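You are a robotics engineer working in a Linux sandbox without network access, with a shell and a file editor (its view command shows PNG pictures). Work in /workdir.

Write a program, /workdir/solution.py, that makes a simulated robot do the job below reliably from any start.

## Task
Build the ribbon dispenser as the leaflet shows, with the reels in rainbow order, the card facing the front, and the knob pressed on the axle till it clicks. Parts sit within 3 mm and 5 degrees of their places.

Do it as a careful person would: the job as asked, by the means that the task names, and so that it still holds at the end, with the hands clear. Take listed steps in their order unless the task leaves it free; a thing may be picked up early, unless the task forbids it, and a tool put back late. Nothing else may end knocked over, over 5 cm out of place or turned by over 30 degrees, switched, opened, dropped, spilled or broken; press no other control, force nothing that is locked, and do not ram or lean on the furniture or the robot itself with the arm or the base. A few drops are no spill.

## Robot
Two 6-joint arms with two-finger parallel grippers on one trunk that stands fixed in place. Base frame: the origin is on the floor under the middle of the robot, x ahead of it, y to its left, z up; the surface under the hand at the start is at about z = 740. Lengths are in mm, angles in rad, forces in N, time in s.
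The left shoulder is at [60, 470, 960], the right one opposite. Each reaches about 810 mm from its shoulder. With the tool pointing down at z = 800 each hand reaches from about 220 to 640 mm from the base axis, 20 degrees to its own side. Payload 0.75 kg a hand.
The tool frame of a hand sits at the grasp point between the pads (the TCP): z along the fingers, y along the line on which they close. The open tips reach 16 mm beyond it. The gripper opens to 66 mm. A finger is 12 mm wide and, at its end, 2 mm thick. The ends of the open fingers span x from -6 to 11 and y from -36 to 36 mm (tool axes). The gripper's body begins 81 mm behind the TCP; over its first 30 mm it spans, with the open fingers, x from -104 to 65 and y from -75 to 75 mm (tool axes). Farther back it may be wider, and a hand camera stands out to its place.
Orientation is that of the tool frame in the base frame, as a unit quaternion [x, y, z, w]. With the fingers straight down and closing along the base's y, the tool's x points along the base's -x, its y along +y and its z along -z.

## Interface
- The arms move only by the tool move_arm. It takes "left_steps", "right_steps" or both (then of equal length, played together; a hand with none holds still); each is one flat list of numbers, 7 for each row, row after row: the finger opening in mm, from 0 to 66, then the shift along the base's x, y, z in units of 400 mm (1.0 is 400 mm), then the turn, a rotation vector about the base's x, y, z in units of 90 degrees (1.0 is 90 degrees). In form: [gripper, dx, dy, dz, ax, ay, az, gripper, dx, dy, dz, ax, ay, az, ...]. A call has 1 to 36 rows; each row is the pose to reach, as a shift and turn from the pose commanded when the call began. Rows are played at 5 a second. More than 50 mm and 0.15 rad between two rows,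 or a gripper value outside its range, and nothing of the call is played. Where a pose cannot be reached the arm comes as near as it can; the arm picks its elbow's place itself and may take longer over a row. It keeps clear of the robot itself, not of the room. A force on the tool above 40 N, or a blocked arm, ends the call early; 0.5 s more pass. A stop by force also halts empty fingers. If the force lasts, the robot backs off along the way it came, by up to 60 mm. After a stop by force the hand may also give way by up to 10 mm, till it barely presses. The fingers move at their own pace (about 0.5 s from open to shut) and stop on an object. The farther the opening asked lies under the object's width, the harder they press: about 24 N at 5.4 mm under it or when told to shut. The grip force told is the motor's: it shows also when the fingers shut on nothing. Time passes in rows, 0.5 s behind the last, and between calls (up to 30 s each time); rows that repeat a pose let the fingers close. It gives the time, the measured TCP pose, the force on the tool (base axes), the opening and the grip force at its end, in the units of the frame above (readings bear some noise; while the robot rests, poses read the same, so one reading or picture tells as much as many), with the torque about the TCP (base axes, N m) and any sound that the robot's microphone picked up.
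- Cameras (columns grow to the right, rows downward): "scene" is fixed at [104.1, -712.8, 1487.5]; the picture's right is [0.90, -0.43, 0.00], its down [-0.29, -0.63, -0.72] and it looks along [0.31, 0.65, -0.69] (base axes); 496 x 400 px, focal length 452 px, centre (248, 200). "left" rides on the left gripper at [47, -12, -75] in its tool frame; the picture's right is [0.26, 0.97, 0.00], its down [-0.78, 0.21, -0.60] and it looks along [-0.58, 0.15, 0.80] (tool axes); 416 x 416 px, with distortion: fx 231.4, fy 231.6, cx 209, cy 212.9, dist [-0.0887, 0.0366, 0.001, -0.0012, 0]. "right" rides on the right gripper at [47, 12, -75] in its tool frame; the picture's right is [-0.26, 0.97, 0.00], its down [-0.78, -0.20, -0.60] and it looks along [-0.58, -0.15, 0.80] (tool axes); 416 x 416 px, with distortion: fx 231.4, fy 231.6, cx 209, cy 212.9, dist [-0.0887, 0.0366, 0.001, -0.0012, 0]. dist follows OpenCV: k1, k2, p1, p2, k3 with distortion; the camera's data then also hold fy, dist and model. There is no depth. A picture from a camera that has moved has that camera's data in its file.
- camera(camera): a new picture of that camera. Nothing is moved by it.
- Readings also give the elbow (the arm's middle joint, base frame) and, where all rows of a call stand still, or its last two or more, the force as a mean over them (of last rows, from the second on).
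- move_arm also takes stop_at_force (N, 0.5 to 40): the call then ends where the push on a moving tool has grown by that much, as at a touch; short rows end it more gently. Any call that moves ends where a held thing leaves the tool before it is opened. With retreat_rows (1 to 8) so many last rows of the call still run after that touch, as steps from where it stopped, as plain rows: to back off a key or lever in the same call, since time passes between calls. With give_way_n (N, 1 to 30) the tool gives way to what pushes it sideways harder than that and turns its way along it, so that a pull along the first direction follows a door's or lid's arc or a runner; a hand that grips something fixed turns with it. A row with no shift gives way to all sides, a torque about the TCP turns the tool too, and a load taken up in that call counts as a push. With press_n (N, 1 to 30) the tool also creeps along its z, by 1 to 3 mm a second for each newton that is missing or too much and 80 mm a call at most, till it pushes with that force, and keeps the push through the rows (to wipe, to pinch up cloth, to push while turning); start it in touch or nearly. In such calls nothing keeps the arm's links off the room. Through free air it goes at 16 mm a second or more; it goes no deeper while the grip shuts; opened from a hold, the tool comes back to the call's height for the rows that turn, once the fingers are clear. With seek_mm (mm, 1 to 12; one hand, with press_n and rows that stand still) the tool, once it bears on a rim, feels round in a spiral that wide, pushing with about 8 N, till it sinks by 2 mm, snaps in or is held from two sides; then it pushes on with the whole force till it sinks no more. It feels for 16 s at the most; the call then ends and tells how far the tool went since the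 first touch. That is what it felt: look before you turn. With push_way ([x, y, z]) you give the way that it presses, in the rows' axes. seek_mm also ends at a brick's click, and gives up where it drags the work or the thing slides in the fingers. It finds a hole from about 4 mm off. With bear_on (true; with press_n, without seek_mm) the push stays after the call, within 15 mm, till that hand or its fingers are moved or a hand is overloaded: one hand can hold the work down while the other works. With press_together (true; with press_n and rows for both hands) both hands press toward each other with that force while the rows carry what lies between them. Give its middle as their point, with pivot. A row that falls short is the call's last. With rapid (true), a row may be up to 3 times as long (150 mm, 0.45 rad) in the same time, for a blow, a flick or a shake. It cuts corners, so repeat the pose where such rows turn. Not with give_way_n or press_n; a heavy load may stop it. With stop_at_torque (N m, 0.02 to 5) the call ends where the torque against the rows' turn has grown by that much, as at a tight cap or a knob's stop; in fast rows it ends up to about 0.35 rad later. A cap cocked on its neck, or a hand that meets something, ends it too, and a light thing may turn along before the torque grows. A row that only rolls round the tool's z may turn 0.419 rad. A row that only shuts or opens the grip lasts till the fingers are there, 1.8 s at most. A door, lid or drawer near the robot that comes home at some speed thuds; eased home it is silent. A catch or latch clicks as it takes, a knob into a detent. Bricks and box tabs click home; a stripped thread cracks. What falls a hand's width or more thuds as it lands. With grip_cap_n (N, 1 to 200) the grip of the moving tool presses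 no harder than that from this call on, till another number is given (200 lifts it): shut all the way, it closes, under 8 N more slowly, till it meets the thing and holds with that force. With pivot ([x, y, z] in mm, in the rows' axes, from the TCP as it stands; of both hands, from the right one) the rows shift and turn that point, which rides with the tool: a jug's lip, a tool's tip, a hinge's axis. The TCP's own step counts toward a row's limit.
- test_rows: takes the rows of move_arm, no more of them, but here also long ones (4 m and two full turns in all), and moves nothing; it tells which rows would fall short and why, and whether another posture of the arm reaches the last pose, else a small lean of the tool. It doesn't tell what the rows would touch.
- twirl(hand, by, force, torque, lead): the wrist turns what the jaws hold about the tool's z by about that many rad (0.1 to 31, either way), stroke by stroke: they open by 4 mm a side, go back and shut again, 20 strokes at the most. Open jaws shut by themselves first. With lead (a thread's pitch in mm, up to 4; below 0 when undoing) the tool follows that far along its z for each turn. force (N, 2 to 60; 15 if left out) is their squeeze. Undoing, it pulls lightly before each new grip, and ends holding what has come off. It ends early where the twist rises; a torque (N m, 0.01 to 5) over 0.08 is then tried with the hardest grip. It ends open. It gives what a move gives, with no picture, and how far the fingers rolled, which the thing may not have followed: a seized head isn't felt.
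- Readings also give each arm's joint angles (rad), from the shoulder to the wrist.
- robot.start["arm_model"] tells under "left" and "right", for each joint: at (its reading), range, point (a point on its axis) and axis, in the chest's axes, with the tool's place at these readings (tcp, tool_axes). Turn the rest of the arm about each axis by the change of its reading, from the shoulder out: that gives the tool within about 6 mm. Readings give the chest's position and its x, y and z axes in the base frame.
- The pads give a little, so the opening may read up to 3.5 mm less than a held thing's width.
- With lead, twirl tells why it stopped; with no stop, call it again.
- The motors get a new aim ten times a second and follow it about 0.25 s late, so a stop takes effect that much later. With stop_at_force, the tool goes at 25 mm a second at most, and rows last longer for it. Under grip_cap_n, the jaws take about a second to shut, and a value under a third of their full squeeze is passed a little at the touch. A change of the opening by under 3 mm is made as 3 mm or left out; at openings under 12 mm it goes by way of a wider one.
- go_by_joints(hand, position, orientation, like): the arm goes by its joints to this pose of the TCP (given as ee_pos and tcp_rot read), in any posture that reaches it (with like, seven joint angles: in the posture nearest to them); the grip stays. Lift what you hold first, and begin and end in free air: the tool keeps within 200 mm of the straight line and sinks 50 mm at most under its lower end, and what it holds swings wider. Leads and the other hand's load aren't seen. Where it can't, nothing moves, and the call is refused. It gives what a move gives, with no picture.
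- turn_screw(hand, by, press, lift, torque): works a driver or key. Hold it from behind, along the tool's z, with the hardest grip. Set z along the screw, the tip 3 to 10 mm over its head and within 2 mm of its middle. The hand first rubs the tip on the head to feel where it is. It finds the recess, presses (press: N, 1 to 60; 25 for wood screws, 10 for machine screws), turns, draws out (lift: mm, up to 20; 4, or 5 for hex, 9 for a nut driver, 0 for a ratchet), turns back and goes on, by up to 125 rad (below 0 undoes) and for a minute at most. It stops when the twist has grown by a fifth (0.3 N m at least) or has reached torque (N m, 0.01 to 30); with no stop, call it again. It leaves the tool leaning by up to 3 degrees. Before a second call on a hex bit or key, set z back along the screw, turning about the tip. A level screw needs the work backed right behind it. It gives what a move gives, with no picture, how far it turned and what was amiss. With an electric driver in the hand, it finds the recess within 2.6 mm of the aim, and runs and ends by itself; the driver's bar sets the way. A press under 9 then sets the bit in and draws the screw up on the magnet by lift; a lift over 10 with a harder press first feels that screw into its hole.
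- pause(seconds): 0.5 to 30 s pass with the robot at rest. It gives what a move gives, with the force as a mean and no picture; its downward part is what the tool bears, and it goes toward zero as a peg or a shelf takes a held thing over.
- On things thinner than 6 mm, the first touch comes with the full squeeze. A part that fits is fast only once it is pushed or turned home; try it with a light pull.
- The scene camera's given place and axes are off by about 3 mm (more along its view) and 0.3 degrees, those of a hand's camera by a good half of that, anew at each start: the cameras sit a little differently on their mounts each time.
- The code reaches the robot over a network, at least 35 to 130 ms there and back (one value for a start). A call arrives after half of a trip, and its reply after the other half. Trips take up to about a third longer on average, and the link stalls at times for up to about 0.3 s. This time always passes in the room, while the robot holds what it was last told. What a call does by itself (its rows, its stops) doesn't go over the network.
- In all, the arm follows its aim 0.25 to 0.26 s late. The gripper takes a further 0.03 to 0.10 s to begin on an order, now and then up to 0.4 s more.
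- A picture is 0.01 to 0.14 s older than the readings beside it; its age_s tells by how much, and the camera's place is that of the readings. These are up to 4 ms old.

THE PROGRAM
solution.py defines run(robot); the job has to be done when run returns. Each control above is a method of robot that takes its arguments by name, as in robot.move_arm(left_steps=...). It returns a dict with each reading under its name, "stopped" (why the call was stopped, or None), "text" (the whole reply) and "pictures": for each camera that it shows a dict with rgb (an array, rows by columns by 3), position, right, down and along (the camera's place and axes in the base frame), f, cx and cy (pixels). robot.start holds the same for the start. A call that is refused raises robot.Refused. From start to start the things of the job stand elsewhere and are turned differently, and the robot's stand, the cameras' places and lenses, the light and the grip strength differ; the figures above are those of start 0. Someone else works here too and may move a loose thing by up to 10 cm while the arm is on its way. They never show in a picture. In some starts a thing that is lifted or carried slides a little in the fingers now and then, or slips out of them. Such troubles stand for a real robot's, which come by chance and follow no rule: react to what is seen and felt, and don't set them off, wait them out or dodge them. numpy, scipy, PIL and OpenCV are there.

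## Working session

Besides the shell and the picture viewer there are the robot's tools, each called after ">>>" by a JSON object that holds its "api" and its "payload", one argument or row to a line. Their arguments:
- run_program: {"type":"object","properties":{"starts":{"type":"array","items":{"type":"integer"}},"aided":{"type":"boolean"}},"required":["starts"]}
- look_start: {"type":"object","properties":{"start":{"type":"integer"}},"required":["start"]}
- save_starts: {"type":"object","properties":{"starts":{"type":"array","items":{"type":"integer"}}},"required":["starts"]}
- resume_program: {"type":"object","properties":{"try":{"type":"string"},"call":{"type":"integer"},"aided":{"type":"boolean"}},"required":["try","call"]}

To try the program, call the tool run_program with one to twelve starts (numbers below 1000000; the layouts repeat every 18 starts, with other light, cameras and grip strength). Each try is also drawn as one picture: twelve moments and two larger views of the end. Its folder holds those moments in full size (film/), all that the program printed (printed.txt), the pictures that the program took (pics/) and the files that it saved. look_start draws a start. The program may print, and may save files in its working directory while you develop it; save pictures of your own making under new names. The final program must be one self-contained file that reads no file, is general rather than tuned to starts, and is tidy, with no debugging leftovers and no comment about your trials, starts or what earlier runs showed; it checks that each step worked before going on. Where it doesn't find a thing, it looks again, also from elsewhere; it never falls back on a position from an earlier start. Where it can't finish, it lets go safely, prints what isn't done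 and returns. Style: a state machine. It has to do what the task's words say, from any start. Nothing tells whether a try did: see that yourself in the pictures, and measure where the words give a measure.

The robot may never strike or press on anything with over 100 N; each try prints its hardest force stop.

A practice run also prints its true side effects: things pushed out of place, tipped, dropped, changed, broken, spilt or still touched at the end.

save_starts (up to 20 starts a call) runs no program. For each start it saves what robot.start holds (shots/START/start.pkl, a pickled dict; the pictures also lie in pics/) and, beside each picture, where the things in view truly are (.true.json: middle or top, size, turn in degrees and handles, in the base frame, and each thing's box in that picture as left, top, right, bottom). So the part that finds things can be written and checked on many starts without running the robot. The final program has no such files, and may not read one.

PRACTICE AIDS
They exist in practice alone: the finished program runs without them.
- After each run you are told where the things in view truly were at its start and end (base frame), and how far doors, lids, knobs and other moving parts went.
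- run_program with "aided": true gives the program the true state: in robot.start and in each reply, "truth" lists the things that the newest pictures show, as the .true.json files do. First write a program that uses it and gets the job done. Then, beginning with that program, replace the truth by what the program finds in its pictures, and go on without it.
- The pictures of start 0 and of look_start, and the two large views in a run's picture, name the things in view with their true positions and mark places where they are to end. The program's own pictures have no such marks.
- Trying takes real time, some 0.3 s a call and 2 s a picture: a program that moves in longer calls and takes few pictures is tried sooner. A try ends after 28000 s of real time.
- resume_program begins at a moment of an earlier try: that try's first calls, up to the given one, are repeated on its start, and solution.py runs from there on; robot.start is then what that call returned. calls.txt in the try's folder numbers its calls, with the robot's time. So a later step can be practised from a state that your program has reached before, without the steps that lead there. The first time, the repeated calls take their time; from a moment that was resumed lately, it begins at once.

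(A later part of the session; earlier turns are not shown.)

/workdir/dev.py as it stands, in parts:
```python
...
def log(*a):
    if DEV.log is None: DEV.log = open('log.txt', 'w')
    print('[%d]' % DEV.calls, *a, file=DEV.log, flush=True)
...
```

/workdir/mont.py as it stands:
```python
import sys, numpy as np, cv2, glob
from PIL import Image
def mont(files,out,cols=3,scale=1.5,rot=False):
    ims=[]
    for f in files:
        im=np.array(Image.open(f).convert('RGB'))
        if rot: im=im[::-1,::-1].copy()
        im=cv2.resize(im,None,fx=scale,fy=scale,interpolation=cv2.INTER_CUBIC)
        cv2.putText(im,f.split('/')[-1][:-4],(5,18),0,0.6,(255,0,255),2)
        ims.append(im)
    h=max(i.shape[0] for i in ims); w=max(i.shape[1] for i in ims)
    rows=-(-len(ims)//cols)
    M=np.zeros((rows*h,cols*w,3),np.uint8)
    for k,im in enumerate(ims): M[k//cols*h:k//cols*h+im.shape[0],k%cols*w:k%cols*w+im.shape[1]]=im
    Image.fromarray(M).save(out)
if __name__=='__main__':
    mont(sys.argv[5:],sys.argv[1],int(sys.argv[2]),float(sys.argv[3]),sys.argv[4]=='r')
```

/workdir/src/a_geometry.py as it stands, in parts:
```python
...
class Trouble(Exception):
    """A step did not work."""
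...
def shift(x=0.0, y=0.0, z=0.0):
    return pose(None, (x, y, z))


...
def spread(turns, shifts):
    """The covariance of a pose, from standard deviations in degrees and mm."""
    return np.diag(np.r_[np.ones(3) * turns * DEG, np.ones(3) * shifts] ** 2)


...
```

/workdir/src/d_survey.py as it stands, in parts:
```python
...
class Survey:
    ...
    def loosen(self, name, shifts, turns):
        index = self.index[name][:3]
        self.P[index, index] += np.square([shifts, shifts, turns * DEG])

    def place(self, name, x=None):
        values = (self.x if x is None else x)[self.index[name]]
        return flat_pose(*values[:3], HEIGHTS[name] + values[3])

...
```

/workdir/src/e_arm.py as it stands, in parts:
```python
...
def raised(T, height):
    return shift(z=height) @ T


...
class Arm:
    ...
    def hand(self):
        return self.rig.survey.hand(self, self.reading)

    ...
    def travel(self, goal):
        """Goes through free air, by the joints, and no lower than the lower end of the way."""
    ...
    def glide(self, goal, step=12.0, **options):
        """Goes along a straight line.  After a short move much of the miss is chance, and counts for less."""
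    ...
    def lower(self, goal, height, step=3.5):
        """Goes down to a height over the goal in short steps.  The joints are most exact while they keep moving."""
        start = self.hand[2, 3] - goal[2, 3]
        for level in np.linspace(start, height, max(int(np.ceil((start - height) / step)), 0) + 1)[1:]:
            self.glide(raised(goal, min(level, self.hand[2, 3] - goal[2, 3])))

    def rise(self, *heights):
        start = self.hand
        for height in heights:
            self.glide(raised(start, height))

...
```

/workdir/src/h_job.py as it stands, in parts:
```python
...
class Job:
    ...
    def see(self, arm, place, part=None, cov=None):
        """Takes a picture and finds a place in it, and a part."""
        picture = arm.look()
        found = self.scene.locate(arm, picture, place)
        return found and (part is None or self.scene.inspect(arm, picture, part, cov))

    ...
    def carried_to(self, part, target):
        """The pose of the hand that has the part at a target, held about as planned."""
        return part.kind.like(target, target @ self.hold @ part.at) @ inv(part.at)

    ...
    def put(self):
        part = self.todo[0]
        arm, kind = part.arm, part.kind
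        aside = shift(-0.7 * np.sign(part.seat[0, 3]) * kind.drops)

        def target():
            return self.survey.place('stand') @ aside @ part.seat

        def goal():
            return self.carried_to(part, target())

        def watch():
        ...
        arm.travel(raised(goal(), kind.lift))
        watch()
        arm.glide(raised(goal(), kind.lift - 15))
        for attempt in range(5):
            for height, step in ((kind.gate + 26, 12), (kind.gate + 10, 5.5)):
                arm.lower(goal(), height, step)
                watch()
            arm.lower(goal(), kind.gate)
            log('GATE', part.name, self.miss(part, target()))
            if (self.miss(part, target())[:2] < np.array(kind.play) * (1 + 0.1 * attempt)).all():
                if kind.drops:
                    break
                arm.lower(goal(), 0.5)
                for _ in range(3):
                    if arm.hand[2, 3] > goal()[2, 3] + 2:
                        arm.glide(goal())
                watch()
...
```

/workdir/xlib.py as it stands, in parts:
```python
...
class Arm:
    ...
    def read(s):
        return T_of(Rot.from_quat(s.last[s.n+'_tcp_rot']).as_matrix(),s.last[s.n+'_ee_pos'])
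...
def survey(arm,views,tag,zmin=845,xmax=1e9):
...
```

```bash
cd /workdir && cat src/c_vision.py src/d_survey.py src/e_arm.py
```

```text
# ---------------------------------------------------------------- pictures

Edges = namedtuple('Edges', 'points along')
Fit = namedtuple('Fit', 'pose cov score count')


class Picture:
    """A camera's picture.  Its methods take poses in the camera's frame."""

    def __init__(self, data):
        self.image = np.asarray(data['rgb'], np.float32)
        self.size = np.array(self.image.shape[1::-1])
        self.focal = np.array([data['f'], data.get('fy', data['f'])])
        self.centre = np.array([data['cx'], data['cy']], float)
        self.lens = np.array(data.get('dist', np.zeros(5)), float)
        u, _, vt = np.linalg.svd(np.array([data['right'], data['down'], data['along']], float).T)
        self.read_pose = pose(u @ vt, data['position'])
        self.blocked = np.zeros(self.image.shape[:2], bool)
        self.fields = {}

    def project(self, points):
        depth = np.maximum(points[..., 2], 1)
        x, y = points[..., 0] / depth, points[..., 1] / depth
        k1, k2, p1, p2 = self.lens[:4]
        r = np.minimum(x * x + y * y, 3)
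        gain = 1 + r * (k1 + k2 * r)
        return np.stack([x * gain + 2 * p1 * x * y + p2 * (r + 2 * x * x),
                         y * gain + 2 * p2 * x * y + p1 * (r + 2 * y * y)], -1) * self.focal + self.centre

    def sample(self, pixels):
        pixels = pixels.astype(np.float32)
        return cv2.remap(self.image, pixels[..., 0], pixels[..., 1], cv2.INTER_CUBIC, borderMode=cv2.BORDER_REPLICATE)

    def block(self, clouds):
        mask = np.zeros(self.blocked.shape, np.uint8)
        for cloud in clouds:
            cv2.fillConvexPoly(mask, cv2.convexHull(np.rint(self.project(cloud)).astype(np.int32)), 1)
        self.blocked |= cv2.dilate(mask, np.ones((7, 7))) > 0

    def clear(self, points):
        """Which points lie in the picture, and not on the fingers."""
        pixels = self.project(points)
        inside = (points[..., 2] > 20) & (pixels > 5).all(-1) & (pixels < self.size - 6).all(-1)
        index = np.rint(np.clip(pixels, 0, self.size - 1)).astype(int)
        return inside & ~self.blocked[index[..., 1], index[..., 0]]

    def visible(self, members, T, others=()):
        """The edges of a group of (shape, pose in the group) that show, with the group at T."""
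        bodies = [(shape, T @ place, 0.15) for shape, place in members] + [(shape, at, -1.0) for shape, at in others]
        points, along = [], []
        for shape, place in members:
            at = T @ place
            view = inv(at)[:3, 3] - shape.points
            view /= norm(view, axis=1)[:, None]
            a, b = (shape.face1 * view).sum(1), (shape.face2 * view).sum(1)
            shown = np.where(shape.smooth, a * b < 0, np.maximum(a, b) > 0.03) & self.clear(apply(at, shape.points))
            points.append(apply(place, shape.points[shown]))
            along.append(shape.along[shown] @ place[:3, :3].T)
        points, along = np.vstack(points), np.vstack(along)
        for shape, at, skin in bodies:
            shown = ~shape.hides(inv(at)[:3, 3], apply(inv(at) @ T, points), skin)
            points, along = points[shown], along[shown]
        return Edges(points, along)

    def measure(self, edges, T, reach):
        """How far each edge lies beside its image, how much that counts, and how it changes with the pose."""
        at = apply(T, edges.points)
        pixels = self.project(at)
        tangent = (self.project(at + 0.2 * edges.along @ T[:3, :3].T) - pixels) * 5
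        length = norm(tangent, axis=1)
        tangent /= length[:, None] + 1e-9
        normal = tangent[:, ::-1] * (-1, 1)
        steps = np.arange(-reach - 1.5, reach + 1.6, 0.5)
        line = pixels[:, None] + normal[:, None] * steps[:, None]
        profile = sum(self.sample(line + tangent[:, None] * side) for side in (-1, 0, 1)) / 3
        slope = norm(profile[:, 4:] - profile[:, :-4] + profile[:, 3:-1] - profile[:, 1:-3], axis=2) / 2
        a, b, c = slope[:, :-2], slope[:, 1:-1], slope[:, 2:]
        strength = np.where((b > a) & (b >= c), b / (0.06 * norm(profile[:, 3:-3], axis=2) + 5), 0)
        offsets = steps[3:-3] + 0.5 * np.clip((a - c) / (2 * (a - 2 * b + c) - 1e-6), -0.5, 0.5)
        best = np.arange(len(at)), (np.minimum(strength, 3) * np.exp(-(offsets / reach) ** 2)).argmax(1)
        weight = np.minimum(length, 1)
        i, j = cKDTree(pixels).query_pairs(3.6, output_type='ndarray').T
        gap = np.abs(((pixels[i] - pixels[j]) * normal[i]).sum(1))
        close = (np.abs((normal[i] * normal[j]).sum(1)) > 0.95) & (gap > 0.45) & (gap < 2.2)
        weight[np.unique(np.r_[i[close], j[close]])] *= 0.3
        pull = np.stack([((self.project(at + 0.01 * axis) - pixels) * normal).sum(1) * 100 for axis in T[:3, :3].T], 1)
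        return offsets[best], strength[best], weight, np.c_[np.cross(edges.points, pull), pull]

    def fit(self, edges_at, prior, cov, start=None, reaches=(5, 3, 2, 2)):
        """The likeliest pose, given the edges in the picture and a prior pose with its covariance."""
        T, stiffness = prior if start is None else start, inv(cov)
        for reach in reaches:
            edges = edges_at(T)
            if len(edges.points) < 12:
                return Fit(T, cov, 0.0, 0)
            offset, strength, weight, J = self.measure(edges, T, reach)
            trust = weight * np.clip(strength - 0.5, 0, 1) * 4 / (1 + weight.sum() / 30)
            away, d = difference(prior, T), np.zeros(6)
            for width in reach * np.array([1, 0.6, 0.4, 0.3]):
                weighted = J.T * trust / (1 + ((offset - J @ d) / width) ** 2) ** 2
                d = np.linalg.solve(weighted @ J + stiffness, weighted @ offset - stiffness @ away)
            T = T @ motion(d)
        found = (np.abs(offset - J @ d) < 1) & (strength > 1)
        return Fit(T, inv(weighted @ J + stiffness), weight @ found / weight.sum(), weight.sum())

    def field(self, blur):
        """Edge directions as doubled angles, smeared by blur pixels."""
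        if blur not in self.fields:
            smooth = cv2.GaussianBlur(self.image, (0, 0), 0.8)
            gx, gy = cv2.Sobel(smooth, -1, 1, 0) / 8, cv2.Sobel(smooth, -1, 0, 1) / 8
            doubled = np.dstack([(gx * gx - gy * gy).sum(2), (2 * gx * gy).sum(2)])
            doubled /= (norm(doubled, axis=2) + (0.04 * norm(smooth, axis=2) + 4) ** 2)[..., None]
            doubled[self.blocked] = 0
            doubled[[0, 1, 2, 3, -1]] = doubled[:, [0, -1]] = 0
            self.fields[blur] = cv2.GaussianBlur(doubled, (0, 0), blur)
        return self.fields[blur]

    def rate(self, edges, poses, blur):
        """How well the picture's edges run along the given ones, for each of many poses."""
        field, marks = self.field(blur), []
        points, along = edges.points.astype(np.float32), edges.along.astype(np.float32)
        for some in np.array_split(poses.astype(np.float32), len(poses) // 2000 + 1):
            rotation = some[:, :3, :3].transpose(0, 2, 1)
            at, way = points @ rotation + some[:, None, :3, 3], along @ rotation
            pixels = self.project(at).astype(np.float32)
            seen = cv2.remap(field, pixels[..., 0], pixels[..., 1], cv2.INTER_LINEAR)
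            u, v = (way[..., k] * at[..., 2] - way[..., 2] * at[..., k] for k in (0, 1))
            marks.append(((seen[..., 0] * (v * v - u * u) - seen[..., 1] * 2 * u * v) / (u * u + v * v + 1e-6)).mean(1))
        return np.concatenate(marks)

    def scan(self, edges, poses, count):
        """The best few of many poses that differ from each other, each improved by small random steps."""
        marks = self.rate(edges, poses, 3)
        order = np.argsort(-marks)[:600]
        places = self.project(np.stack([apply(T, edges.points[::8]) for T in poses[order]]))
        chosen = []
        for k in range(len(order)):
            if len(chosen) < 3 * count and all(norm(places[k] - places[j], axis=1).mean() > 7 for j in chosen):
                chosen.append(k)
        best, middle = poses[order[chosen]], shift(*edges.points.mean(0))
        size = norm(edges.points - middle[:3, 3], axis=1).mean()
        for blur in (3, 2, 1.2):
            step = blur * np.median(best[:, 2, 3]) / self.focal[0] * 0.7
            moves = middle @ scattered(np.eye(4), spread(min(step / size / DEG, 6), step), 150) @ inv(middle)
            tried = best[:, None] @ moves
            marks = self.rate(edges, tried.reshape(-1, 4, 4), blur).reshape(len(best), -1)
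            best = tried[np.arange(len(best)), marks.argmax(1)]
        return best[np.argsort(-marks.max(1))[:count]]


RANDOM = np.random.default_rng(0)


def scattered(T, cov, count):
    """T itself and random poses around it."""
    d = RANDOM.standard_normal((count, 6)) @ np.linalg.cholesky(cov).T
    d[0] = 0
    moves = np.tile(np.eye(4), (count, 1, 1))
    moves[:, :3, :3], moves[:, :3, 3] = Rotation.from_rotvec(d[:, :3]).as_matrix(), d[:, 3:]
    return T @ moves


def thinned(edges, count):
    """A few of the edge points, spread evenly."""
    distance, chosen = np.full(len(edges.points), np.inf), [0]
    while len(chosen) < min(count, len(edges.points)):
        distance = np.minimum(distance, norm(edges.points - edges.points[chosen[-1]], axis=1))
        chosen.append(distance.argmax())
    return Edges(edges.points[chosen], edges.along[chosen])


def top_edges(members):
    """The edges of a group that show from anywhere above it."""
    points, along = [], []
    for shape, place in members:
        up = place[2, :3]
        top = (np.maximum(shape.face1 @ up, shape.face2 @ up) > 0.7) & ~shape.smooth
        top |= shape.smooth & ((shape.face1 @ up) * (shape.face2 @ up) <= 0) & (np.abs(shape.along @ up) < 0.3)
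        top &= np.abs((shape.face1 - shape.face2) @ up) + ~shape.smooth > 1e-3
        points.append(apply(place, shape.points[top]))
        along.append(shape.along[top] @ place[:3, :3].T)
    return Edges(np.vstack(points), np.vstack(along))


# ---------------------------------------------------------------- calibration

HEIGHTS = {'stand': TABLE + STAND_FEET, 'left mat': TABLE, 'right mat': TABLE}
PASSING = np.r_[[0.002] * 3, [0.4] * 3]


class Survey:
    """A Kalman filter over the arms' errors and the places of the stand and the mats.

    An arm has six joint offsets, a lasting error of the hand's pose, and a passing one that is new in each
    picture.  A place has x, y, yaw and z.
    """

    def __init__(self):
        arm = np.r_[[0.03] * 6, [0.003] * 3, [0.7] * 3, PASSING]
        sigmas = {'left': arm, 'right': arm, **{name: [100, 100, 1, 0.4] for name in HEIGHTS}}
        ends = np.cumsum([len(s) for s in sigmas.values()])
        self.index = {name: np.arange(end - len(sigmas[name]), end) for name, end in zip(sigmas, ends)}
        self.x, self.P = np.zeros(ends[-1]), np.diag(np.concatenate(list(sigmas.values())) ** 2)

    def reset(self, index, values, sigmas):
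        self.x[index] = values
        self.P[index] = self.P[:, index] = 0
        self.P[index, index] = np.square(sigmas)

    def put(self, name, T, shifts, turns):
        """Assumes a place to be near T, within so many mm and degrees."""
        self.reset(self.index[name][:3], [T[0, 3], T[1, 3], yaw_of(T)], [shifts, shifts, turns * DEG])

    def loosen(self, name, shifts, turns):
        index = self.index[name][:3]
        self.P[index, index] += np.square([shifts, shifts, turns * DEG])

    def place(self, name, x=None):
        values = (self.x if x is None else x)[self.index[name]]
        return flat_pose(*values[:3], HEIGHTS[name] + values[3])

    def hand(self, arm, reading, x=None):
        """Where the finger tips truly are when the TCP reads so."""
        e = (self.x if x is None else x)[self.index[arm.name]]
        return forward(arm.side, inverse(arm.side, reading)[0] + e[:6]) @ TCP_TO_TIPS @ motion(e[6:12] + e[12:])

    def reading(self, arm, hand):
        e = self.x[self.index[arm.name]]
        return forward(arm.side, inverse(arm.side, hand @ inv(TCP_TO_TIPS @ motion(e[6:12] + e[12:])))[0] - e[:6])

    def new_picture(self, arm):
        self.reset(self.index[arm.name][12:], 0, PASSING)

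    def predict(self, arm, name, x):
        """A place's pose in the frame of the arm's camera, and its derivative by the state."""
        def seen(state):
            return inv(self.hand(arm, arm.reading, state) @ arm.mount) @ self.place(name, state)
        T, J = seen(x), np.zeros((6, len(x)))
        for k in np.r_[self.index[arm.name], self.index[name]]:
            J[:, k] = difference(T, seen(x + 1e-4 * (np.arange(len(x)) == k))) * 1e4
        return T, J

    def expect(self, arm, name):
        T, J = self.predict(arm, name, self.x)
        return T, J @ self.P @ J.T

    def absorb(self, arm, name, prior, cov, fit):
        """Takes in what a fit has added to its prior."""
        information = inv(fit.cov) - inv(cov)
        pull, x = inv(cov) @ difference(prior, fit.pose), self.x
        for _ in range(2):
            T, J = self.predict(arm, name, x)
            gain = self.P @ J.T @ inv(np.eye(6) + information @ J @ self.P @ J.T)
            x = self.x + gain @ (pull + information @ (difference(T, fit.pose) + J @ (x - self.x)))
        P = self.P - gain @ information @ J @ self.P
        self.x, self.P = x, (P + P.T) / 2
# ---------------------------------------------------------------- the arms

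WIDE = 66.0


def offset(A, B):
    """The turn and the shift from A to B, in the base's axes."""
    return np.r_[rotation_vector(B @ inv(A)), B[:3, 3] - A[:3, 3]]


def moved(T, d):
    return pose(turn(d[:3])[:3, :3] @ T[:3, :3], T[:3, 3] + d[3:])


def raised(T, height):
    return shift(z=height) @ T


def steps_between(A, B, step, turning=0.12):
    d = offset(A, B)
    n = int(max(norm(d[3:]) / step, norm(d[:3]) / turning)) + 1
    return [moved(A, d * k / n) for k in range(1, n + 1)]


class Rig:
    """The robot with its two arms."""

    def __init__(self, robot):
        self.robot, self.survey = robot, Survey()
        self.left, self.right = self.arms = Arm(self, 'left', 1), Arm(self, 'right', -1)

    def play(self, paths, **options):
        """Plays equally long lists of commanded poses, one for each arm that moves.  False if it was cut short."""
        for first in range(0, len(next(iter(paths.values()))), 36):
            rows = {arm.name + '_steps': arm.rows(path[first:first + 36]) for arm, path in paths.items()}
            reply = self.robot.move_arm(**rows, **options)
            self.reply, whole = reply, not reply['stopped']
            for arm in self.arms:
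                arm.note(reply)
                if arm in paths:
                    arm.command = paths[arm][first:first + 36][-1] if whole else arm.reading
            if not whole:
                return False
        return True


class Arm:
    """An arm.  Goals are true poses of the finger tips; the reading and the command are the robot's own."""

    def __init__(self, rig, name, side):
        self.rig, self.name, self.side = rig, name, side
        self.note(rig.robot.start)
        self.command, self.lead, self.opening = self.reading, np.zeros(6), WIDE
        self.camera_to_tcp = inv(Picture(rig.robot.start['pictures'][name]).read_pose) @ self.reading
        self.mount, self.mount_cov = CAMERA_MOUNT[side], spread(0.25, [1.5, 1.5, 4])

    def note(self, reply):
        self.reading = pose(Rotation.from_quat(reply[self.name + '_tcp_rot']).as_matrix(), reply[self.name + '_ee_pos'])
        self.width = reply[self.name + '_grip_width']

    @property
    def hand(self):
        return self.rig.survey.hand(self, self.reading)

    @property
    def camera(self):
        return self.hand @ self.mount

    def rows(self, path):
        d = np.array([offset(self.command, T) for T in path])
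        return np.c_[np.full(len(d), self.opening), d[:, 3:] / 400, d[:, :3] / (np.pi / 2)].ravel().tolist()

    def play(self, path, **options):
        return self.rig.play({self: path}, **options)

    def grip(self, opening, rows=3):
        self.opening = opening
        self.play([self.command] * rows)

    def travel(self, goal):
        """Goes through free air, by the joints, and no lower than the lower end of the way."""
        end = self.rig.survey.reading(self, goal)
        a, b = inverse(self.side, self.command)[0], inverse(self.side, end)[0]
        path = [self.command]
        for share in np.linspace(0, 1, 121)[1:]:
            T = forward(self.side, a + (b - a) * share)
            T[2, 3] = max(T[2, 3], self.command[2, 3] + (end[2, 3] - self.command[2, 3]) * share)
            d = offset(path[-1], T)
            if norm(d[3:]) > 28 or norm(d[:3]) > 0.09 or share == 1:
                path += steps_between(path[-1], T, 45, 0.14)
        whole = self.play(path[1:] + [end])
        self.learn(1)
        if not whole:
            raise Trouble(f'the {self.name} arm was stopped on its way')

    def aim(self, goal):
        """The command that brings the hand to the goal, given how far the joints have trailed of late.

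        The shoulder has much friction, so where it has to turn back its lead is changed over at once.
        """
        now, end = (inverse(self.side, T)[0] for T in (self.reading, self.rig.survey.reading(self, goal)))
        if end[1] > now[1] + 0.004:
            self.lead[1] = max(self.lead[1], 0.013)
        elif end[1] < now[1] - 0.008 and norm(offset(self.hand, goal)[3:]) > 6:
            self.lead[1] = min(self.lead[1], -0.024)
        return forward(self.side, np.clip(end + self.lead, JOINT_LOW, JOINT_HIGH))

    def learn(self, share):
        self.lead += share * (inverse(self.side, self.command)[0] - inverse(self.side, self.reading)[0] - self.lead)

    def glide(self, goal, step=12.0, **options):
        """Goes along a straight line.  After a short move much of the miss is chance, and counts for less."""
        length = norm(offset(self.hand, goal)[3:])
        path = steps_between(self.command, self.aim(goal), step, 0.07)
        whole = self.play(path + path[-1:], **options)
        self.learn(min(0.35 + length / 40, 1) if whole else 1)
        if not whole:
            raise Trouble(f'the {self.name} arm was stopped')

    def lower(self, goal, height, step=3.5):
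        """Goes down to a height over the goal in short steps.  The joints are most exact while they keep moving."""
        start = self.hand[2, 3] - goal[2, 3]
        for level in np.linspace(start, height, max(int(np.ceil((start - height) / step)), 0) + 1)[1:]:
            self.glide(raised(goal, min(level, self.hand[2, 3] - goal[2, 3])))

    def rise(self, *heights):
        start = self.hand
        for height in heights:
            self.glide(raised(start, height))

    def look(self):
        picture = Picture(self.rig.robot.camera(camera=self.name)['pictures'][self.name])
        self.reading = picture.read_pose @ self.camera_to_tcp
        self.rig.survey.new_picture(self)
        if self.opening == WIDE and self.mount_cov[5, 5] > 0.01:
            self.find_fingers(picture)
        picture.block(apply(inv(self.mount), cloud) for cloud in finger_bodies(self.width))
        return picture

    def find_fingers(self, picture):
        """Refines the camera's place on the hand by the outlines of the open fingers."""
        edges = Edges(*finger_edges(self.width))
        reaches = (9, 7, 5, 3, 2, 2) if self.mount_cov[5, 5] > 1 else (3, 2, 2)
        fit = picture.fit(lambda T: edges, inv(self.mount), self.mount_cov, reaches=reaches)
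        if fit.score > 0.7:
            self.mount, self.mount_cov = inv(fit.pose), fit.cov
```

```bash
cd /workdir && cat src/f_plan.py src/g_scene.py dev.py build.py sm.sh rg.sh; ls runs/013_start9/ov
```

```text
# ---------------------------------------------------------------- where hands can reach

def hold_at(position, heading, tilt, back=0.0):
    """The hand's pose in a thing's frame, with its tips so far back from a position.  Angles are in degrees."""
    return shift(*position) @ hand_turn(heading * DEG, tilt * DEG) @ shift(z=-back)


@dataclass
class Kind:
    """How the parts of one kind are handled."""
    shape: Shape
    width: float                    # between the fingers
    lift: float                     # how high it is carried over its place
    holds: dict                     # poses of the hand on it by tilt, the preferred tilt first
    gate: float = 13.0              # the height over its seat where it begins to go in
    play: tuple = (1.1, 2.5)        # how far its bottom may be off there, along the stand's x and y
    drops: bool = False             # the fingers don't fit beside its seat, so it is let go at the gate
    spins: bool = False             # it is round about its x
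    flips: bool = False             # it looks the same after half a turn about its z
    rolls: bool = False             # it may be put down with another tilt than it was taken with
    stations: tuple = (0,)          # where it has to go along its x, from its seat

    def like(self, T, other):
        """Of the poses that look the same as T, the one that is turned most like the other."""
        poses = [T, T @ turn(Z * np.pi)][:1 + self.flips]
        if self.spins:
            turns = [inv(P) @ other for P in poses]
            poses = [P @ turn(X * np.arctan2(R[2, 1] - R[1, 2], R[1, 1] + R[2, 2])) for P, R in zip(poses, turns)]
        return min(poses, key=lambda P: norm(difference(P, other)[:3]))

    def ease(self, side, T, hold, stations=(0,)):
        """The least margin of a hold on a part at T, lifted too, and at the stations along its x."""
        return np.min([margin(side, raised(T @ shift(x) @ hold, up)) for x in stations for up in (0, self.lift)], 0)

    def ways(self, side, T):
        """The pairs of holds, to take a part from T and to put it down, each with the cost of its tilts."""
        ranked = [(rank, tilt, hold) for rank, (tilt, holds) in enumerate(self.holds.items()) for hold in holds]
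        takes = [(rank - min(self.ease(side, T, hold), 20) / 4, tilt, hold) for rank, tilt, hold in ranked
                 if self.ease(side, T, hold) > -8]
        ways = []
        for rank, tilt, hold in ranked:
            fitting = [take for take in takes if self.rolls or take[1] == tilt]
            if fitting:
                cost, _, take = min(fitting, key=lambda entry: entry[0])
                ways.append((cost + rank, take, hold))
        return ways


def holds(position, headings, tilts, back=0.0):
    return {tilt: [hold_at(position, heading, tilt, back) for heading in headings] for tilt in tilts}


REEL_KIND = Kind(REEL, 14.1, 75, holds((0, 0, 0), (90, -90), (10, 20, 0, 30, -10, 40, -20), 14),
                 spins=True, flips=True, rolls=True)
END_REEL_KIND = Kind(REEL, 14.1, 75, holds((0, 0, 0), (90, -90), (0, 10, 20, -10, 30, -20, 40), 17.5), 15, (0.9, 2.5),
                     drops=True, spins=True, flips=True, rolls=True)
DIVIDER_KIND = Kind(DIVIDER, 3, 85, holds((0, 0, 32), (90, -90), (10, 15, 5, 20, 0, 25, 30, -10, 35, 40, -20)),
                    13, (1.0, 1.2), flips=True)
AXLE_KIND = Kind(AXLE, 21.8, 30, holds((7, 0, -6), (180,), (25, 30, 20, 35, 40)), spins=True, stations=(0, 240))
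KNOB_KIND = Kind(KNOB, 22, 30, holds((-8, 0, -6), (0,), (40, 35, 30, 25, 20)), spins=True, stations=(0, -40))
BAR_KIND = Kind(BAR, 12, 65, holds((0, 0, 0), (180, 0), (10, 20, 0, 30)), 13, (0.9, 0.9), flips=True)
CARD_KIND = Kind(CARD, 2, 70, holds((0, 0, 18), (0,), (10, 20, 0, 30)), 9, (1.3, 0.6))


def clearance(A, a, B, b):
    """How far apart the outlines of two shapes lie on the table."""
    gaps = []
    for T, inner, outer in ((inv(A) @ B, b, a), (inv(B) @ A, a, b)):
        corners = T[..., :2, :3] @ inner.corners.T + T[..., :2, 3:]
        gaps.append(np.maximum(corners.min(-1) - outer.high[:2], outer.low[:2] - corners.max(-1)).max(-1))
    return np.maximum(*gaps)


class Floor:
    """The free part of the table between the mats, where the stand may go."""

    def __init__(self, left_mat, right_mat):
        self.mats = (left_mat, LEFT_MAT), (right_mat, RIGHT_MAT)
        self.front = min(apply(T, shape.corners)[:, 0].min() for T, shape in self.mats)
        self.back = left_mat[0, 3] + 140

    def room(self, stands):
        xs = stands[..., 0, :3] @ STAND.corners.T + stands[..., 0, 3:]
        return np.min([xs.min(-1) - self.front, self.back - xs.max(-1)]
                      + [clearance(stands, STAND, T, shape) - 12 for T, shape in self.mats], 0)

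    def sample(self, count):
        sides = [T[1, 3] for T, _ in self.mats]
        states = RANDOM.uniform([self.front + 55, sides[1] + 200, -np.pi], [self.front + 230, sides[0] - 200, np.pi], (count, 3))
        return states[self.room(flat_pose(*states.T, HEIGHTS['stand'])) > 0]


PLATE_HOLDS = [hold_at((end * 100.3, AXLE_Y, 36), 90 + 90 * end, tilt) for end in (-1, 1) for tilt in (-15, 0, 15, 30)]


def plan_drag(floor, stand, steps):
    """The arm's side, its hold and the way for a drag towards a pose that suits as many of the next steps as can be.

    A step gives its margin for each of many poses of the stand.
    """
    states = floor.sample(9000)
    stands = flat_pose(*states.T, HEIGHTS['stand'])
    least, worth, goals = np.full(len(states), 25.0), np.zeros(len(states)), np.arange(len(states))
    for k, step in enumerate(steps):
        margins = step(stands[goals])
        goals, margins = goals[margins > 5], margins[margins > 5]
        if not len(goals):
            break
        least[goals] = np.minimum(least[goals], margins)
        worth[goals] = 100 + 30 * k + 4 * least[goals]
    goals = np.argsort(-worth)[:min(400, np.count_nonzero(worth))]
    if not len(goals):
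        raise Trouble('the stand has no place where the hands reach it')

    def ways(origins, ends):
        d = ends - origins
        d[..., 2] = wrapped(d[..., 2])
        return d

    lever = np.array([1, 1, 150])
    cost = (norm(ways(states[:, None], states[goals]) * lever, axis=2) - worth[goals]).min(1)
    cost = np.where(worth > 0, -worth, cost + 150)
    here = np.array([stand[0, 3], stand[1, 3], yaw_of(stand)])
    d = ways(here, states)
    cost += 0.15 * norm(d * lever, axis=1)
    paths = flat_pose(*(here + d * np.linspace(0, 1, 13)[:, None, None]).transpose(2, 0, 1), HEIGHTS['stand'])
    free = floor.room(paths).min(0) >= min(0, floor.room(stand)) - 1
    paths, cost, d = paths[:, free], cost[free], d[free]
    best = None
    for side in (1, -1):
        for hold in PLATE_HOLDS:
            if free.any() and min(margin(side, raised(stand @ hold, up)) for up in (0, 60)) > 0:
                ease = np.minimum(margin(side, paths @ hold).min(0), margin(side, raised(paths[-1] @ hold, 60)))
                joints = inverse(side, paths @ hold @ inv(TCP_TO_TIPS))[0]
                ease[np.abs(np.diff(joints, axis=0)).max((0, 2)) > 1] = -1
                total = np.where(ease > 0, cost - np.minimum(ease, 25), np.inf)
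                if np.isfinite(total.min()) and (best is None or total.min() < best[0]):
                    best = total.min(), side, hold, here + d[total.argmin()]
    if best is None:
        raise Trouble('no hand can take hold of the stand')
    return best[1:]
# ---------------------------------------------------------------- what stands where

PLACES = {'stand': STAND, 'left mat': LEFT_MAT, 'right mat': RIGHT_MAT}
REGIONS = {'stand': ([320, -220, -np.pi], [620, 170, np.pi]),
           'left mat': ([380, 100, -105 * DEG], [630, 430, -75 * DEG]),
           'right mat': ([420, -500, -105 * DEG], [670, -170, -75 * DEG])}
GOOD = 0.68


class Part:
    """A part.  It lies at a pose in its holder, which is a place or an arm."""

    def __init__(self, name, kind, arm, home, seat=None):
        self.name, self.kind, self.shape, self.arm, self.seat = name, kind, kind.shape, arm, seat
        self.holder, self.at, self.home = arm.name + ' mat', home, home


class Scene:
    """Keeps track of the places and the parts, from the pictures."""

    def __init__(self, rig):
        self.rig, self.survey, self.found = rig, rig.survey, set()
        left, right = rig.arms
        self.reels = [Part('reel', REEL_KIND, left, home) for home in REEL_HOMES]
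        self.dividers = [Part(f'divider {k + 1}', DIVIDER_KIND, right, home, shift(PITCH * (k - 3), AXLE_Y, AXLE_Z))
                         for k, home in enumerate(DIVIDER_HOMES)]
        self.axle = Part('axle', AXLE_KIND, right, AXLE_HOME, shift(PLATE_OUT, AXLE_Y, AXLE_Z))
        self.knob = Part('knob', KNOB_KIND, left, KNOB_HOME, shift(-PLATE_OUT, AXLE_Y, AXLE_Z))
        self.bar = Part('guide bar', BAR_KIND, right, BAR_HOME, shift(0, PIN_Y, POST_TOP))
        self.card = Part('card', CARD_KIND, left, CARD_HOME, shift(0, SLOT_Y, DECK))
        self.parts = self.reels + self.dividers + [self.axle, self.knob, self.bar, self.card]

    def frame(self, holder):
        return holder.hand if isinstance(holder, Arm) else self.survey.place(holder)

    def pose(self, part):
        return self.frame(part.holder) @ part.at

    def hand_over(self, part, holder):
        part.holder, part.at = holder, inv(self.frame(holder)) @ self.pose(part)

    def obstacles(self, arm, parts=(), place=None):
        """All but some parts and a place, as the arm's camera has them."""
        things = [(PLACES[name], self.survey.place(name)) for name in self.found if name != place]
        things += [(p.shape, self.pose(p)) for p in self.parts
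                   if p not in parts and (p.holder in self.found or isinstance(p.holder, Arm))]
        to_camera = inv(arm.camera)
        return [(shape, to_camera @ T) for shape, T in things]

    def group(self, name):
        """A place with the parts that help to find it."""
        parts = [p for p in self.parts if p.holder == name != 'stand']
        return parts, [(PLACES[name], np.eye(4))] + [(p.shape, p.at) for p in parts]

    def locate(self, arm, picture, name):
        """Finds a place near where it is expected.  True if it is there."""
        parts, members = self.group(name)
        others = self.obstacles(arm, parts, name)
        prior, cov = self.survey.expect(arm, name)
        fit = match(picture, members, others, prior, cov, 40)
        if fit.score > GOOD:
            self.survey.absorb(arm, name, prior, cov, fit)
        return fit.score > GOOD

    def search(self, arm, picture, name):
        """Finds a place anywhere in its region.  True if it is in the picture."""
        self.found.discard(name)
        parts, members = self.group(name)
        others, camera = self.obstacles(arm, parts, name), arm.camera
        low, high = REGIONS[name]
        places = flat_pose(*RANDOM.uniform(low, high, (70000 if name == 'stand' else 25000, 3)).T, HEIGHTS[name])
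        fits = []
        for start in picture.scan(thinned(top_edges(members), 140), inv(camera) @ places, 6):
            self.survey.put(name, camera @ start, 25, 10)
            prior, cov = self.survey.expect(arm, name)
            fit = picture.fit(lambda T: picture.visible(members, T, others), prior, cov, start, (7, 5, 3, 2, 2))
            fits.append((fit.score * (fit.count > 100), start, prior, cov, fit))
        score, start, prior, cov, fit = max(fits, key=lambda entry: entry[0])
        if score > GOOD:
            self.survey.put(name, camera @ start, 25, 10)
            self.survey.absorb(arm, name, prior, cov, fit)
            self.found.add(name)
        return score > GOOD

    def inspect(self, arm, picture, part, cov):
        """Finds a part near where it is expected, and notes its pose.  True if it is there."""
        camera = arm.camera
        fit = match(picture, [(part.shape, np.eye(4))], self.obstacles(arm, [part]), inv(camera) @ self.pose(part), cov, 12)
        if fit.score > GOOD:
            part.at = inv(self.frame(part.holder)) @ camera @ fit.pose
        return fit.score > GOOD

    def ribbon_colour(self, arm, picture, reel):
        """The mean colour of what shows of a reel's ribbon, as a list of one; empty if too little shows."""
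        around = np.vstack([ring(circle(0, 0, 24.2, 48), 0, x) for x in (-3, 0, 3)])
        T = inv(arm.camera) @ self.pose(reel)
        points = apply(T, around)
        outward = (around * (0, 1, 1)) @ T[:3, :3].T / 24.2
        shown = picture.clear(points) & (dot(outward, points) < -0.5 * norm(points, axis=1))
        for shape, at in self.obstacles(arm, [reel]):
            shown &= ~shape.hides(inv(at)[:3, 3], apply(inv(at), points), -2.0)
        return [np.median(picture.sample(picture.project(points[shown])[None])[0], 0)] if shown.sum() > 12 else []


def match(picture, members, others, prior, cov, least):
    """Fits a group to a picture, starting from several poses if need be.  Too few edges give no score."""
    def edges_at(T):
        return picture.visible(members, T, others)

    def scored(start):
        fit = picture.fit(edges_at, prior, cov, start)
        return fit._replace(score=fit.score * (fit.count >= least))

    best = scored(prior)
    edges = edges_at(prior)
    if best.score < 0.8 and len(edges.points) >= least:
        starts = picture.scan(thinned(edges, 120), scattered(prior, cov * 1.5, 4000), 3)
        best = max([best] + [scored(start) for start in starts], key=lambda fit: fit.score)
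    return best


# ================================================================ DEV ONLY
import os, sys, time, pickle, types, traceback
np.set_printoptions(suppress=True, linewidth=220, precision=1)
_mod = types.ModuleType('sol'); sys.modules['sol'] = _mod
for _k, _v in list(globals().items()):
    if isinstance(_v, type) and _v.__module__ == __name__ or _k in ('Edges', 'Fit'):
        _v.__module__ = 'sol'; setattr(_mod, _k, _v)
_SHAPES = {k: v for k, v in globals().items() if isinstance(v, (Shape, Kind))}
class DEV:
    calls = 0; log = None; rec = []; n = 0; t = 0; truth = {}; overlay = True
def log(*a):
    if DEV.log is None: DEV.log = open('log.txt', 'w')
    print('[%d]' % DEV.calls, *a, file=DEV.log, flush=True)
def show(T):
    return '%s r%s' % (np.round(T[:3, 3], 1), np.round(rotation_vector(T) / DEG, 1))
def showd(d):
    return '%s r%s' % (np.round(d[3:], 1), np.round(d[:3] / DEG, 1))
class Spy:
    def __init__(s, robot):
        s.r = robot; s.start = robot.start; s.Refused = robot.Refused
    def __getattr__(s, name):
        def call(**k):
            DEV.calls += 1
            r = getattr(s.r, name)(**k)
            q = dict(r); q['pictures'] = {c: {a: b for a, b in p.items() if a != 'rgb'} for c, p in r.get('pictures', {}).items()}
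            DEV.rec.append((DEV.calls, name, k, q)); DEV.t = r.get('t', DEV.t)
            for th in r.get('truth') or []: DEV.truth.setdefault(th['name'], {})[0] = th
            extra = [l for l in r['text'].split('\n') if not l.startswith(('t:', 'left_', 'right_', 'chest', 'left joints', 'right joints', 'stops so far'))]
            if name != 'camera' and (extra or r['stopped']): log('REPLY', name, (r['stopped'] or '')[:100], '|', ' / '.join(l for l in extra if not l.startswith('stopped'))[:400])
            return r
        return call
class _P(pickle.Pickler):
    def persistent_id(s, o):
        if isinstance(o, Spy): return 'robot'
        if isinstance(o, (Shape, Kind)): return [k for k, v in _SHAPES.items() if v is o][0]
class _U(pickle.Unpickler):
    def persistent_load(s, k): return DEV.robot if k == 'robot' else _SHAPES[k]
def checkpoint(job, tag):
    os.makedirs('ck', exist_ok=True)
    with open('ck/%d.pkl' % DEV.calls, 'wb') as f: _P(f).dump(job)
    log('=====', tag, 't=%.0f' % DEV.t, 'real %.0f' % (time.time() - DEV.t0))
def overlay(picture, members, others, T, tag):
    if not DEV.overlay: return
    os.makedirs('ov', exist_ok=True); S = 2
    im = cv2.resize((255 * (picture.image / 255) ** 0.7).astype(np.uint8), None, fx=S, fy=S, interpolation=cv2.INTER_CUBIC)
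    e = picture.visible(members, T, others)
    if len(e.points):
        off, st, w, J = picture.measure(e, T, 2)
        for p, ok in zip(picture.project(apply(T, e.points)), (np.abs(off) < 1) & (st > 1)):
            cv2.circle(im, tuple(int(v) for v in np.rint(((p + .5) * S - .5) * 8)), 8, (0, 255, 0) if ok else (255, 0, 0), -1, 16, 3)
    DEV.n += 1
    cv2.imwrite('ov/%04d_%d_%s.jpg' % (DEV.calls, DEV.n, tag.replace(' ', '')), im[::-1, ::-1, ::-1], [1, 88])
_match = match
def match(picture, members, others, prior, cov, least):
    t = time.time(); fit = _match(picture, members, others, prior, cov, least)
    tag = [k for k, v in _SHAPES.items() if v is members[0][0]][0]
    log('  fit', tag, 'score %.2f n %d' % (fit.score, fit.count), 'moved', showd(difference(prior, fit.pose)), 'sd', showd(np.sqrt(np.diag(fit.cov))), '%.2fs' % (time.time() - t))
    overlay(picture, members, others, fit.pose, tag)
    return fit
_search = Scene.search
def _s(self, arm, picture, name):
    t = time.time(); ok = _search(self, arm, picture, name); T = self.survey.place(name)
    log('  search', arm.name, name, ok, np.r_[T[:3, 3], yaw_of(T) / DEG], '%.2fs' % (time.time() - t))
    parts, members = self.group(name)
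    overlay(picture, members, self.obstacles(arm, parts, name), inv(arm.camera) @ T, 'search' + name)
    return ok
Scene.search = _s
_play = Rig.play
def _pl(self, paths, **o):
    r = _play(self, paths, **o); DEV.rec[-1][3]['_cmd'] = {a.name: a.command for a in self.arms}
    return r
Rig.play = _pl
_glide = Arm.glide
def _g(self, goal, *a, **k):
    h = self.hand; r = _glide(self, goal, *a, **k); rep = self.rig.reply
    log('  glide', self.name, 'by', offset(h, goal)[3:], 'err', showd(offset(goal, self.hand)), 'lead', offset(self.reading, self.command)[3:], 'F', np.array(rep[self.name + '_wrist_force']), 'w', self.width)
    return r
Arm.glide = _g
_travel = Arm.travel
def _t(self, goal, *a, **k):
    r = _travel(self, goal, *a, **k)
    log('  travel', self.name, goal[:3, 3], 'margin %d' % margin(self.side, goal), 'err', showd(offset(goal, self.hand)))
    return r
Arm.travel = _t
_grip = Arm.grip
def _gr(self, opening, *a, **k):
    h = self.hand; r = _grip(self, opening, *a, **k)
    log('  grip', self.name, opening, '->', self.width, self.rig.reply[self.name + '_finger_force'], 'hand moved', showd(offset(h, self.hand)))
    return r
Arm.grip = _gr
_enter = Job.enter
def _e(self, state):
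    self.dev_state = state.__name__; checkpoint(self, state.__name__ + ' ' + (self.todo[0].name if getattr(self, 'todo', None) else ''))
    if STOP and STOP(self, state.__name__): log('STOP'); return None
    return _enter(self, state)
Job.enter = _e
def run(robot):
    DEV.t0 = time.time(); DEV.robot = robot = Spy(robot)
    try:
        if RESUME:
            DEV.calls = int(os.path.basename(RESUME)[:-4])
            job = _U(open(RESUME, 'rb')).load(); state = getattr(job, FIRST or job.dev_state)
        else:
            job = Job(robot); state = job.look_around
        DEV.job = job
        job.run(state)
        if AFTER: AFTER(job)
    except Exception:
        print(traceback.format_exc()[-400:]); log(traceback.format_exc())
    finally:
        pickle.dump(DEV.rec, open('rec.pkl', 'wb'))
        print('calls', DEV.calls, 'sim %.0f s, real %.0f s' % (DEV.t, time.time() - DEV.t0))
RESUME = FIRST = STOP = AFTER = None
import sys,glob
"python3 build.py [final | dev [extra.py] [KEY=VALUE ...]]"
src='\n\n'.join(open(f).read() for f in sorted(glob.glob('/workdir/src/*.py')))
if sys.argv[1]!='final':
    src+=open('/workdir/dev.py').read()
    for a in sys.argv[2:]:
        src+='\n'+(open(a).read() if a.endswith('.py') else a)+'\n'
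compile(src,'solution.py','exec')
open('/workdir/solution.py','w').write(src); print(len(src.split('\n')),'lines')
#!/bin/bash
# summary of a run's log
grep -E "SEATED|GATE|DOWN|REPLY|===== (drag|rec|find)|Trouble|TROUBLE|NOTE" $1/log.txt | cut -c1-150 | tail -${2:-60}
#!/bin/bash
awk -F'[][]' -v a=$2 -v b=$3 '$2>=a && $2<=b' $1/log.txt | grep -v -E "${4:-xxxx}" | sed 's/  */ /g' | cut -c1-${5:-140} | head -70
0004_1_searchleftmat.jpg
0004_2_searchstand.jpg
0007_3_searchrightmat.jpg
0010_4_LEFT_MAT.jpg
0012_5_LEFT_MAT.jpg
0014_6_LEFT_MAT.jpg
0016_7_STAND.jpg
0018_8_STAND.jpg
0020_9_STAND.jpg
0023_10_RIGHT_MAT.jpg
0025_11_RIGHT_MAT.jpg
0027_12_RIGHT_MAT.jpg
0029_13_STAND.jpg
0031_14_STAND.jpg
0033_15_STAND.jpg
0036_16_LEFT_MAT.jpg
0036_17_REEL.jpg
0038_18_LEFT_MAT.jpg
0038_19_REEL.jpg
0050_20_REEL.jpg
0052_21_STAND.jpg
0052_22_REEL.jpg
0056_23_STAND.jpg
0056_24_REEL.jpg
0063_25_STAND.jpg
0063_26_REEL.jpg
```

```bash
cd /workdir && python3 mont.py tmp/m.jpg 2 0.7 n runs/013_start9/ov/0056_24_REEL.jpg runs/013_start9/ov/0063_26_REEL.jpg
```

```text
(no output)
```

View /workdir/tmp/m.jpg

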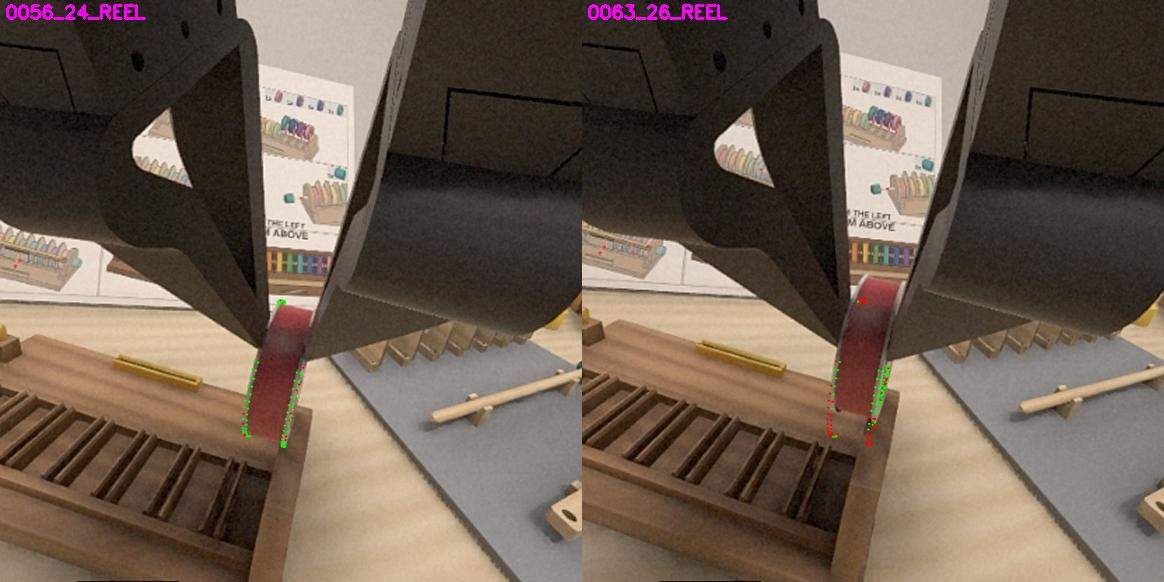

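```bash
cd /workdir && python3 - <<'E'
import re
p='src/e_arm.py'; s=open(p).read()
a=s.index("    def lower(self"); b=s.index("    def rise(self")
s=s[:a]+'''    def lower(self, goal, height, step=3.5, slant=np.zeros(3)):
        """Goes down to a height over the goal in short steps, since the joints are most exact while they keep moving.

        The way leans by the slant.  False if the hand is held up.
        """
        start = self.hand[2, 3] - goal[2, 3]
        for level in np.linspace(start, height, max(int(np.ceil((start - height) / step)), 0) + 1)[1:]:
            level = min(level, self.hand[2, 3] - goal[2, 3])
            self.glide(shift(*(Z * level + slant * (level - height))) @ goal)
            if self.hand[2, 3] - goal[2, 3] - level > 8:
                return False
        return True

'''+s[b:]
open(p,'w').write(s)
p='src/h_job.py'; s=open(p).read()
a=s.index("        aside = shift(-0.7"); b=s.index("            log('GATE'")
s=s[:a]+'''        inward = -np.sign(part.seat[0, 3]) * kind.drops

        def target(height=0):
            return self.survey.place('stand') @ shift(inward * (0.3 + max(height - 25, 0) * 0.12)) @ part.seat

        def goal(height=0):
            return self.carried_to(part, target(height))

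        def watch():
            self.survey.loosen('stand', 0.5, 0.3)
            if not self.see(arm, 'stand', part, spread(1.5, 0.7)):
                raise Trouble(f'the stand or the {part.name} is not where it was')

        arm.travel(raised(goal(kind.lift), kind.lift))
        watch()
        arm.glide(raised(goal(kind.lift - 12), kind.lift - 12))
        for attempt in range(5):
            for height, step in ((kind.gate + 26, 9), (kind.gate + 10, 5.5)):
                arm.lower(goal(height), height, step, self.survey.place('stand')[:3, 0] * inward * 0.12)
                watch()
            arm.lower(goal(), kind.gate)
'''+s[b:]
open(p,'w').write(s)
p='src/f_plan.py'; s=open(p).read()
s=s.replace("17.5), 15, (0.9, 2.5),","17.5), 15, (1.2, 2.5),")
open(p,'w').write(s)
E
python3 build.py dev "STOP=lambda j,s: s=='choose' and len(j.todo)<=4" "RESUME='/workdir/runs/013_start9/ck/50.pkl'"
```

```text
1377 lines
```

>>> {"api": "resume_program", "payload": {
  "try": "013_start9",
  "call": 50
}}

```text
start 9: the program ran to its end; ended at 487 s after 368 calls; force stops 0; side effects: rb divider0 is still touched; picture: runs/014_start9/film.png
truly, at the start (base frame, mm): ribbon stand middle [484.0, -16.0, 776.0], turned 57.0 degrees; ribbon reel middle [533.0, 289.0, 772.0], turned -179.0 degrees; ribbon reel middle [439.0, 227.0, 772.0], turned -179.0 degrees; ribbon reel middle [535.0, 169.0, 772.0], turned -179.0 degrees; ribbon reel middle [437.0, 347.0, 772.0], turned -179.0 degrees; ribbon reel middle [440.0, 167.0, 772.0], turned -179.0 degrees; ribbon reel middle [534.0, 229.0, 772.0], turned -179.0 degrees; ribbon reel middle [438.0, 287.0, 772.0], turned -179.0 degrees; ribbon reel middle [532.0, 349.0, 772.0], turned -179.0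 degrees; plywood divider middle [530.0, -214.0, 782.0], turned 2.0 degrees; plywood divider middle [531.0, -252.0, 782.0], turned 2.0 degrees; plywood divider middle [532.0, -290.0, 782.0], turned 2.0 degrees; plywood divider middle [533.0, -328.0, 782.0], turned 2.0 degrees; plywood divider middle [534.0, -366.0, 782.0], turned 2.0 degrees; plywood divider middle [535.0, -404.0, 782.0], turned 2.0 degrees; plywood divider middle [536.0, -442.0, 782.0], turned 2.0 degrees
truly, at the end (base frame, mm): ribbon stand middle [484.0, -15.0, 776.0], turned 57.0 degrees; ribbon reel middle [420.0, -78.0, 780.0], turned -32.0 degrees; ribbon reel middle [434.0, -55.0, 781.0], turned -43.0 degrees; ribbon reel middle [445.0, -35.0, 781.0], turned -33.0 degrees; ribbon reel middle [459.0, -14.0, 780.0], turned -32.0 degrees; ribbon reel middle [473.0, 6.0, 781.0], turned -33.0 degrees; ribbon reel middle [488.0, 27.0, 780.0], turned -33.0 degrees; ribbon reel middle [500.0, 50.0, 781.0], turned -33.0 degrees; ribbon reel middle [514.0, 70.0, 781.0], turned -32.0 degrees; plywood divider middle [428.0, -63.0, 800.0], turned -29.0 degrees; plywood divider middle [530.0, -252.0, 782.0], turned 2.0 degrees; plywood divider middle [534.0, -404.0, 782.0], turned 2.0 degrees; plywood divider middle [536.0, -442.0, 782.0], turned 2.0 degrees; axle rod middle [442.0, -331.0, 763.0], turned -178.0 degrees; guide bar middle [367.0, -333.0, 760.0], turned -88.0 degrees; name card middle [352.0, 316.0, 761.0], turned -89.0 degrees
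n
    state = self.enter(state)
  File "solution.py", line 1354, in _e
    return _enter(self, state)
  File "solution.py", line 1039, in enter
    return state()
  File "solution.py", line 1239, in put
    watch()
    ~~~~~^^
  File "solution.py", line 1221, in watch
    raise Trouble(f'the stand or the {part.name} is not where it was')
sol.Trouble: the stand or the divider 1 is not where it was

calls 418 sim 487 s, real 131 s
```

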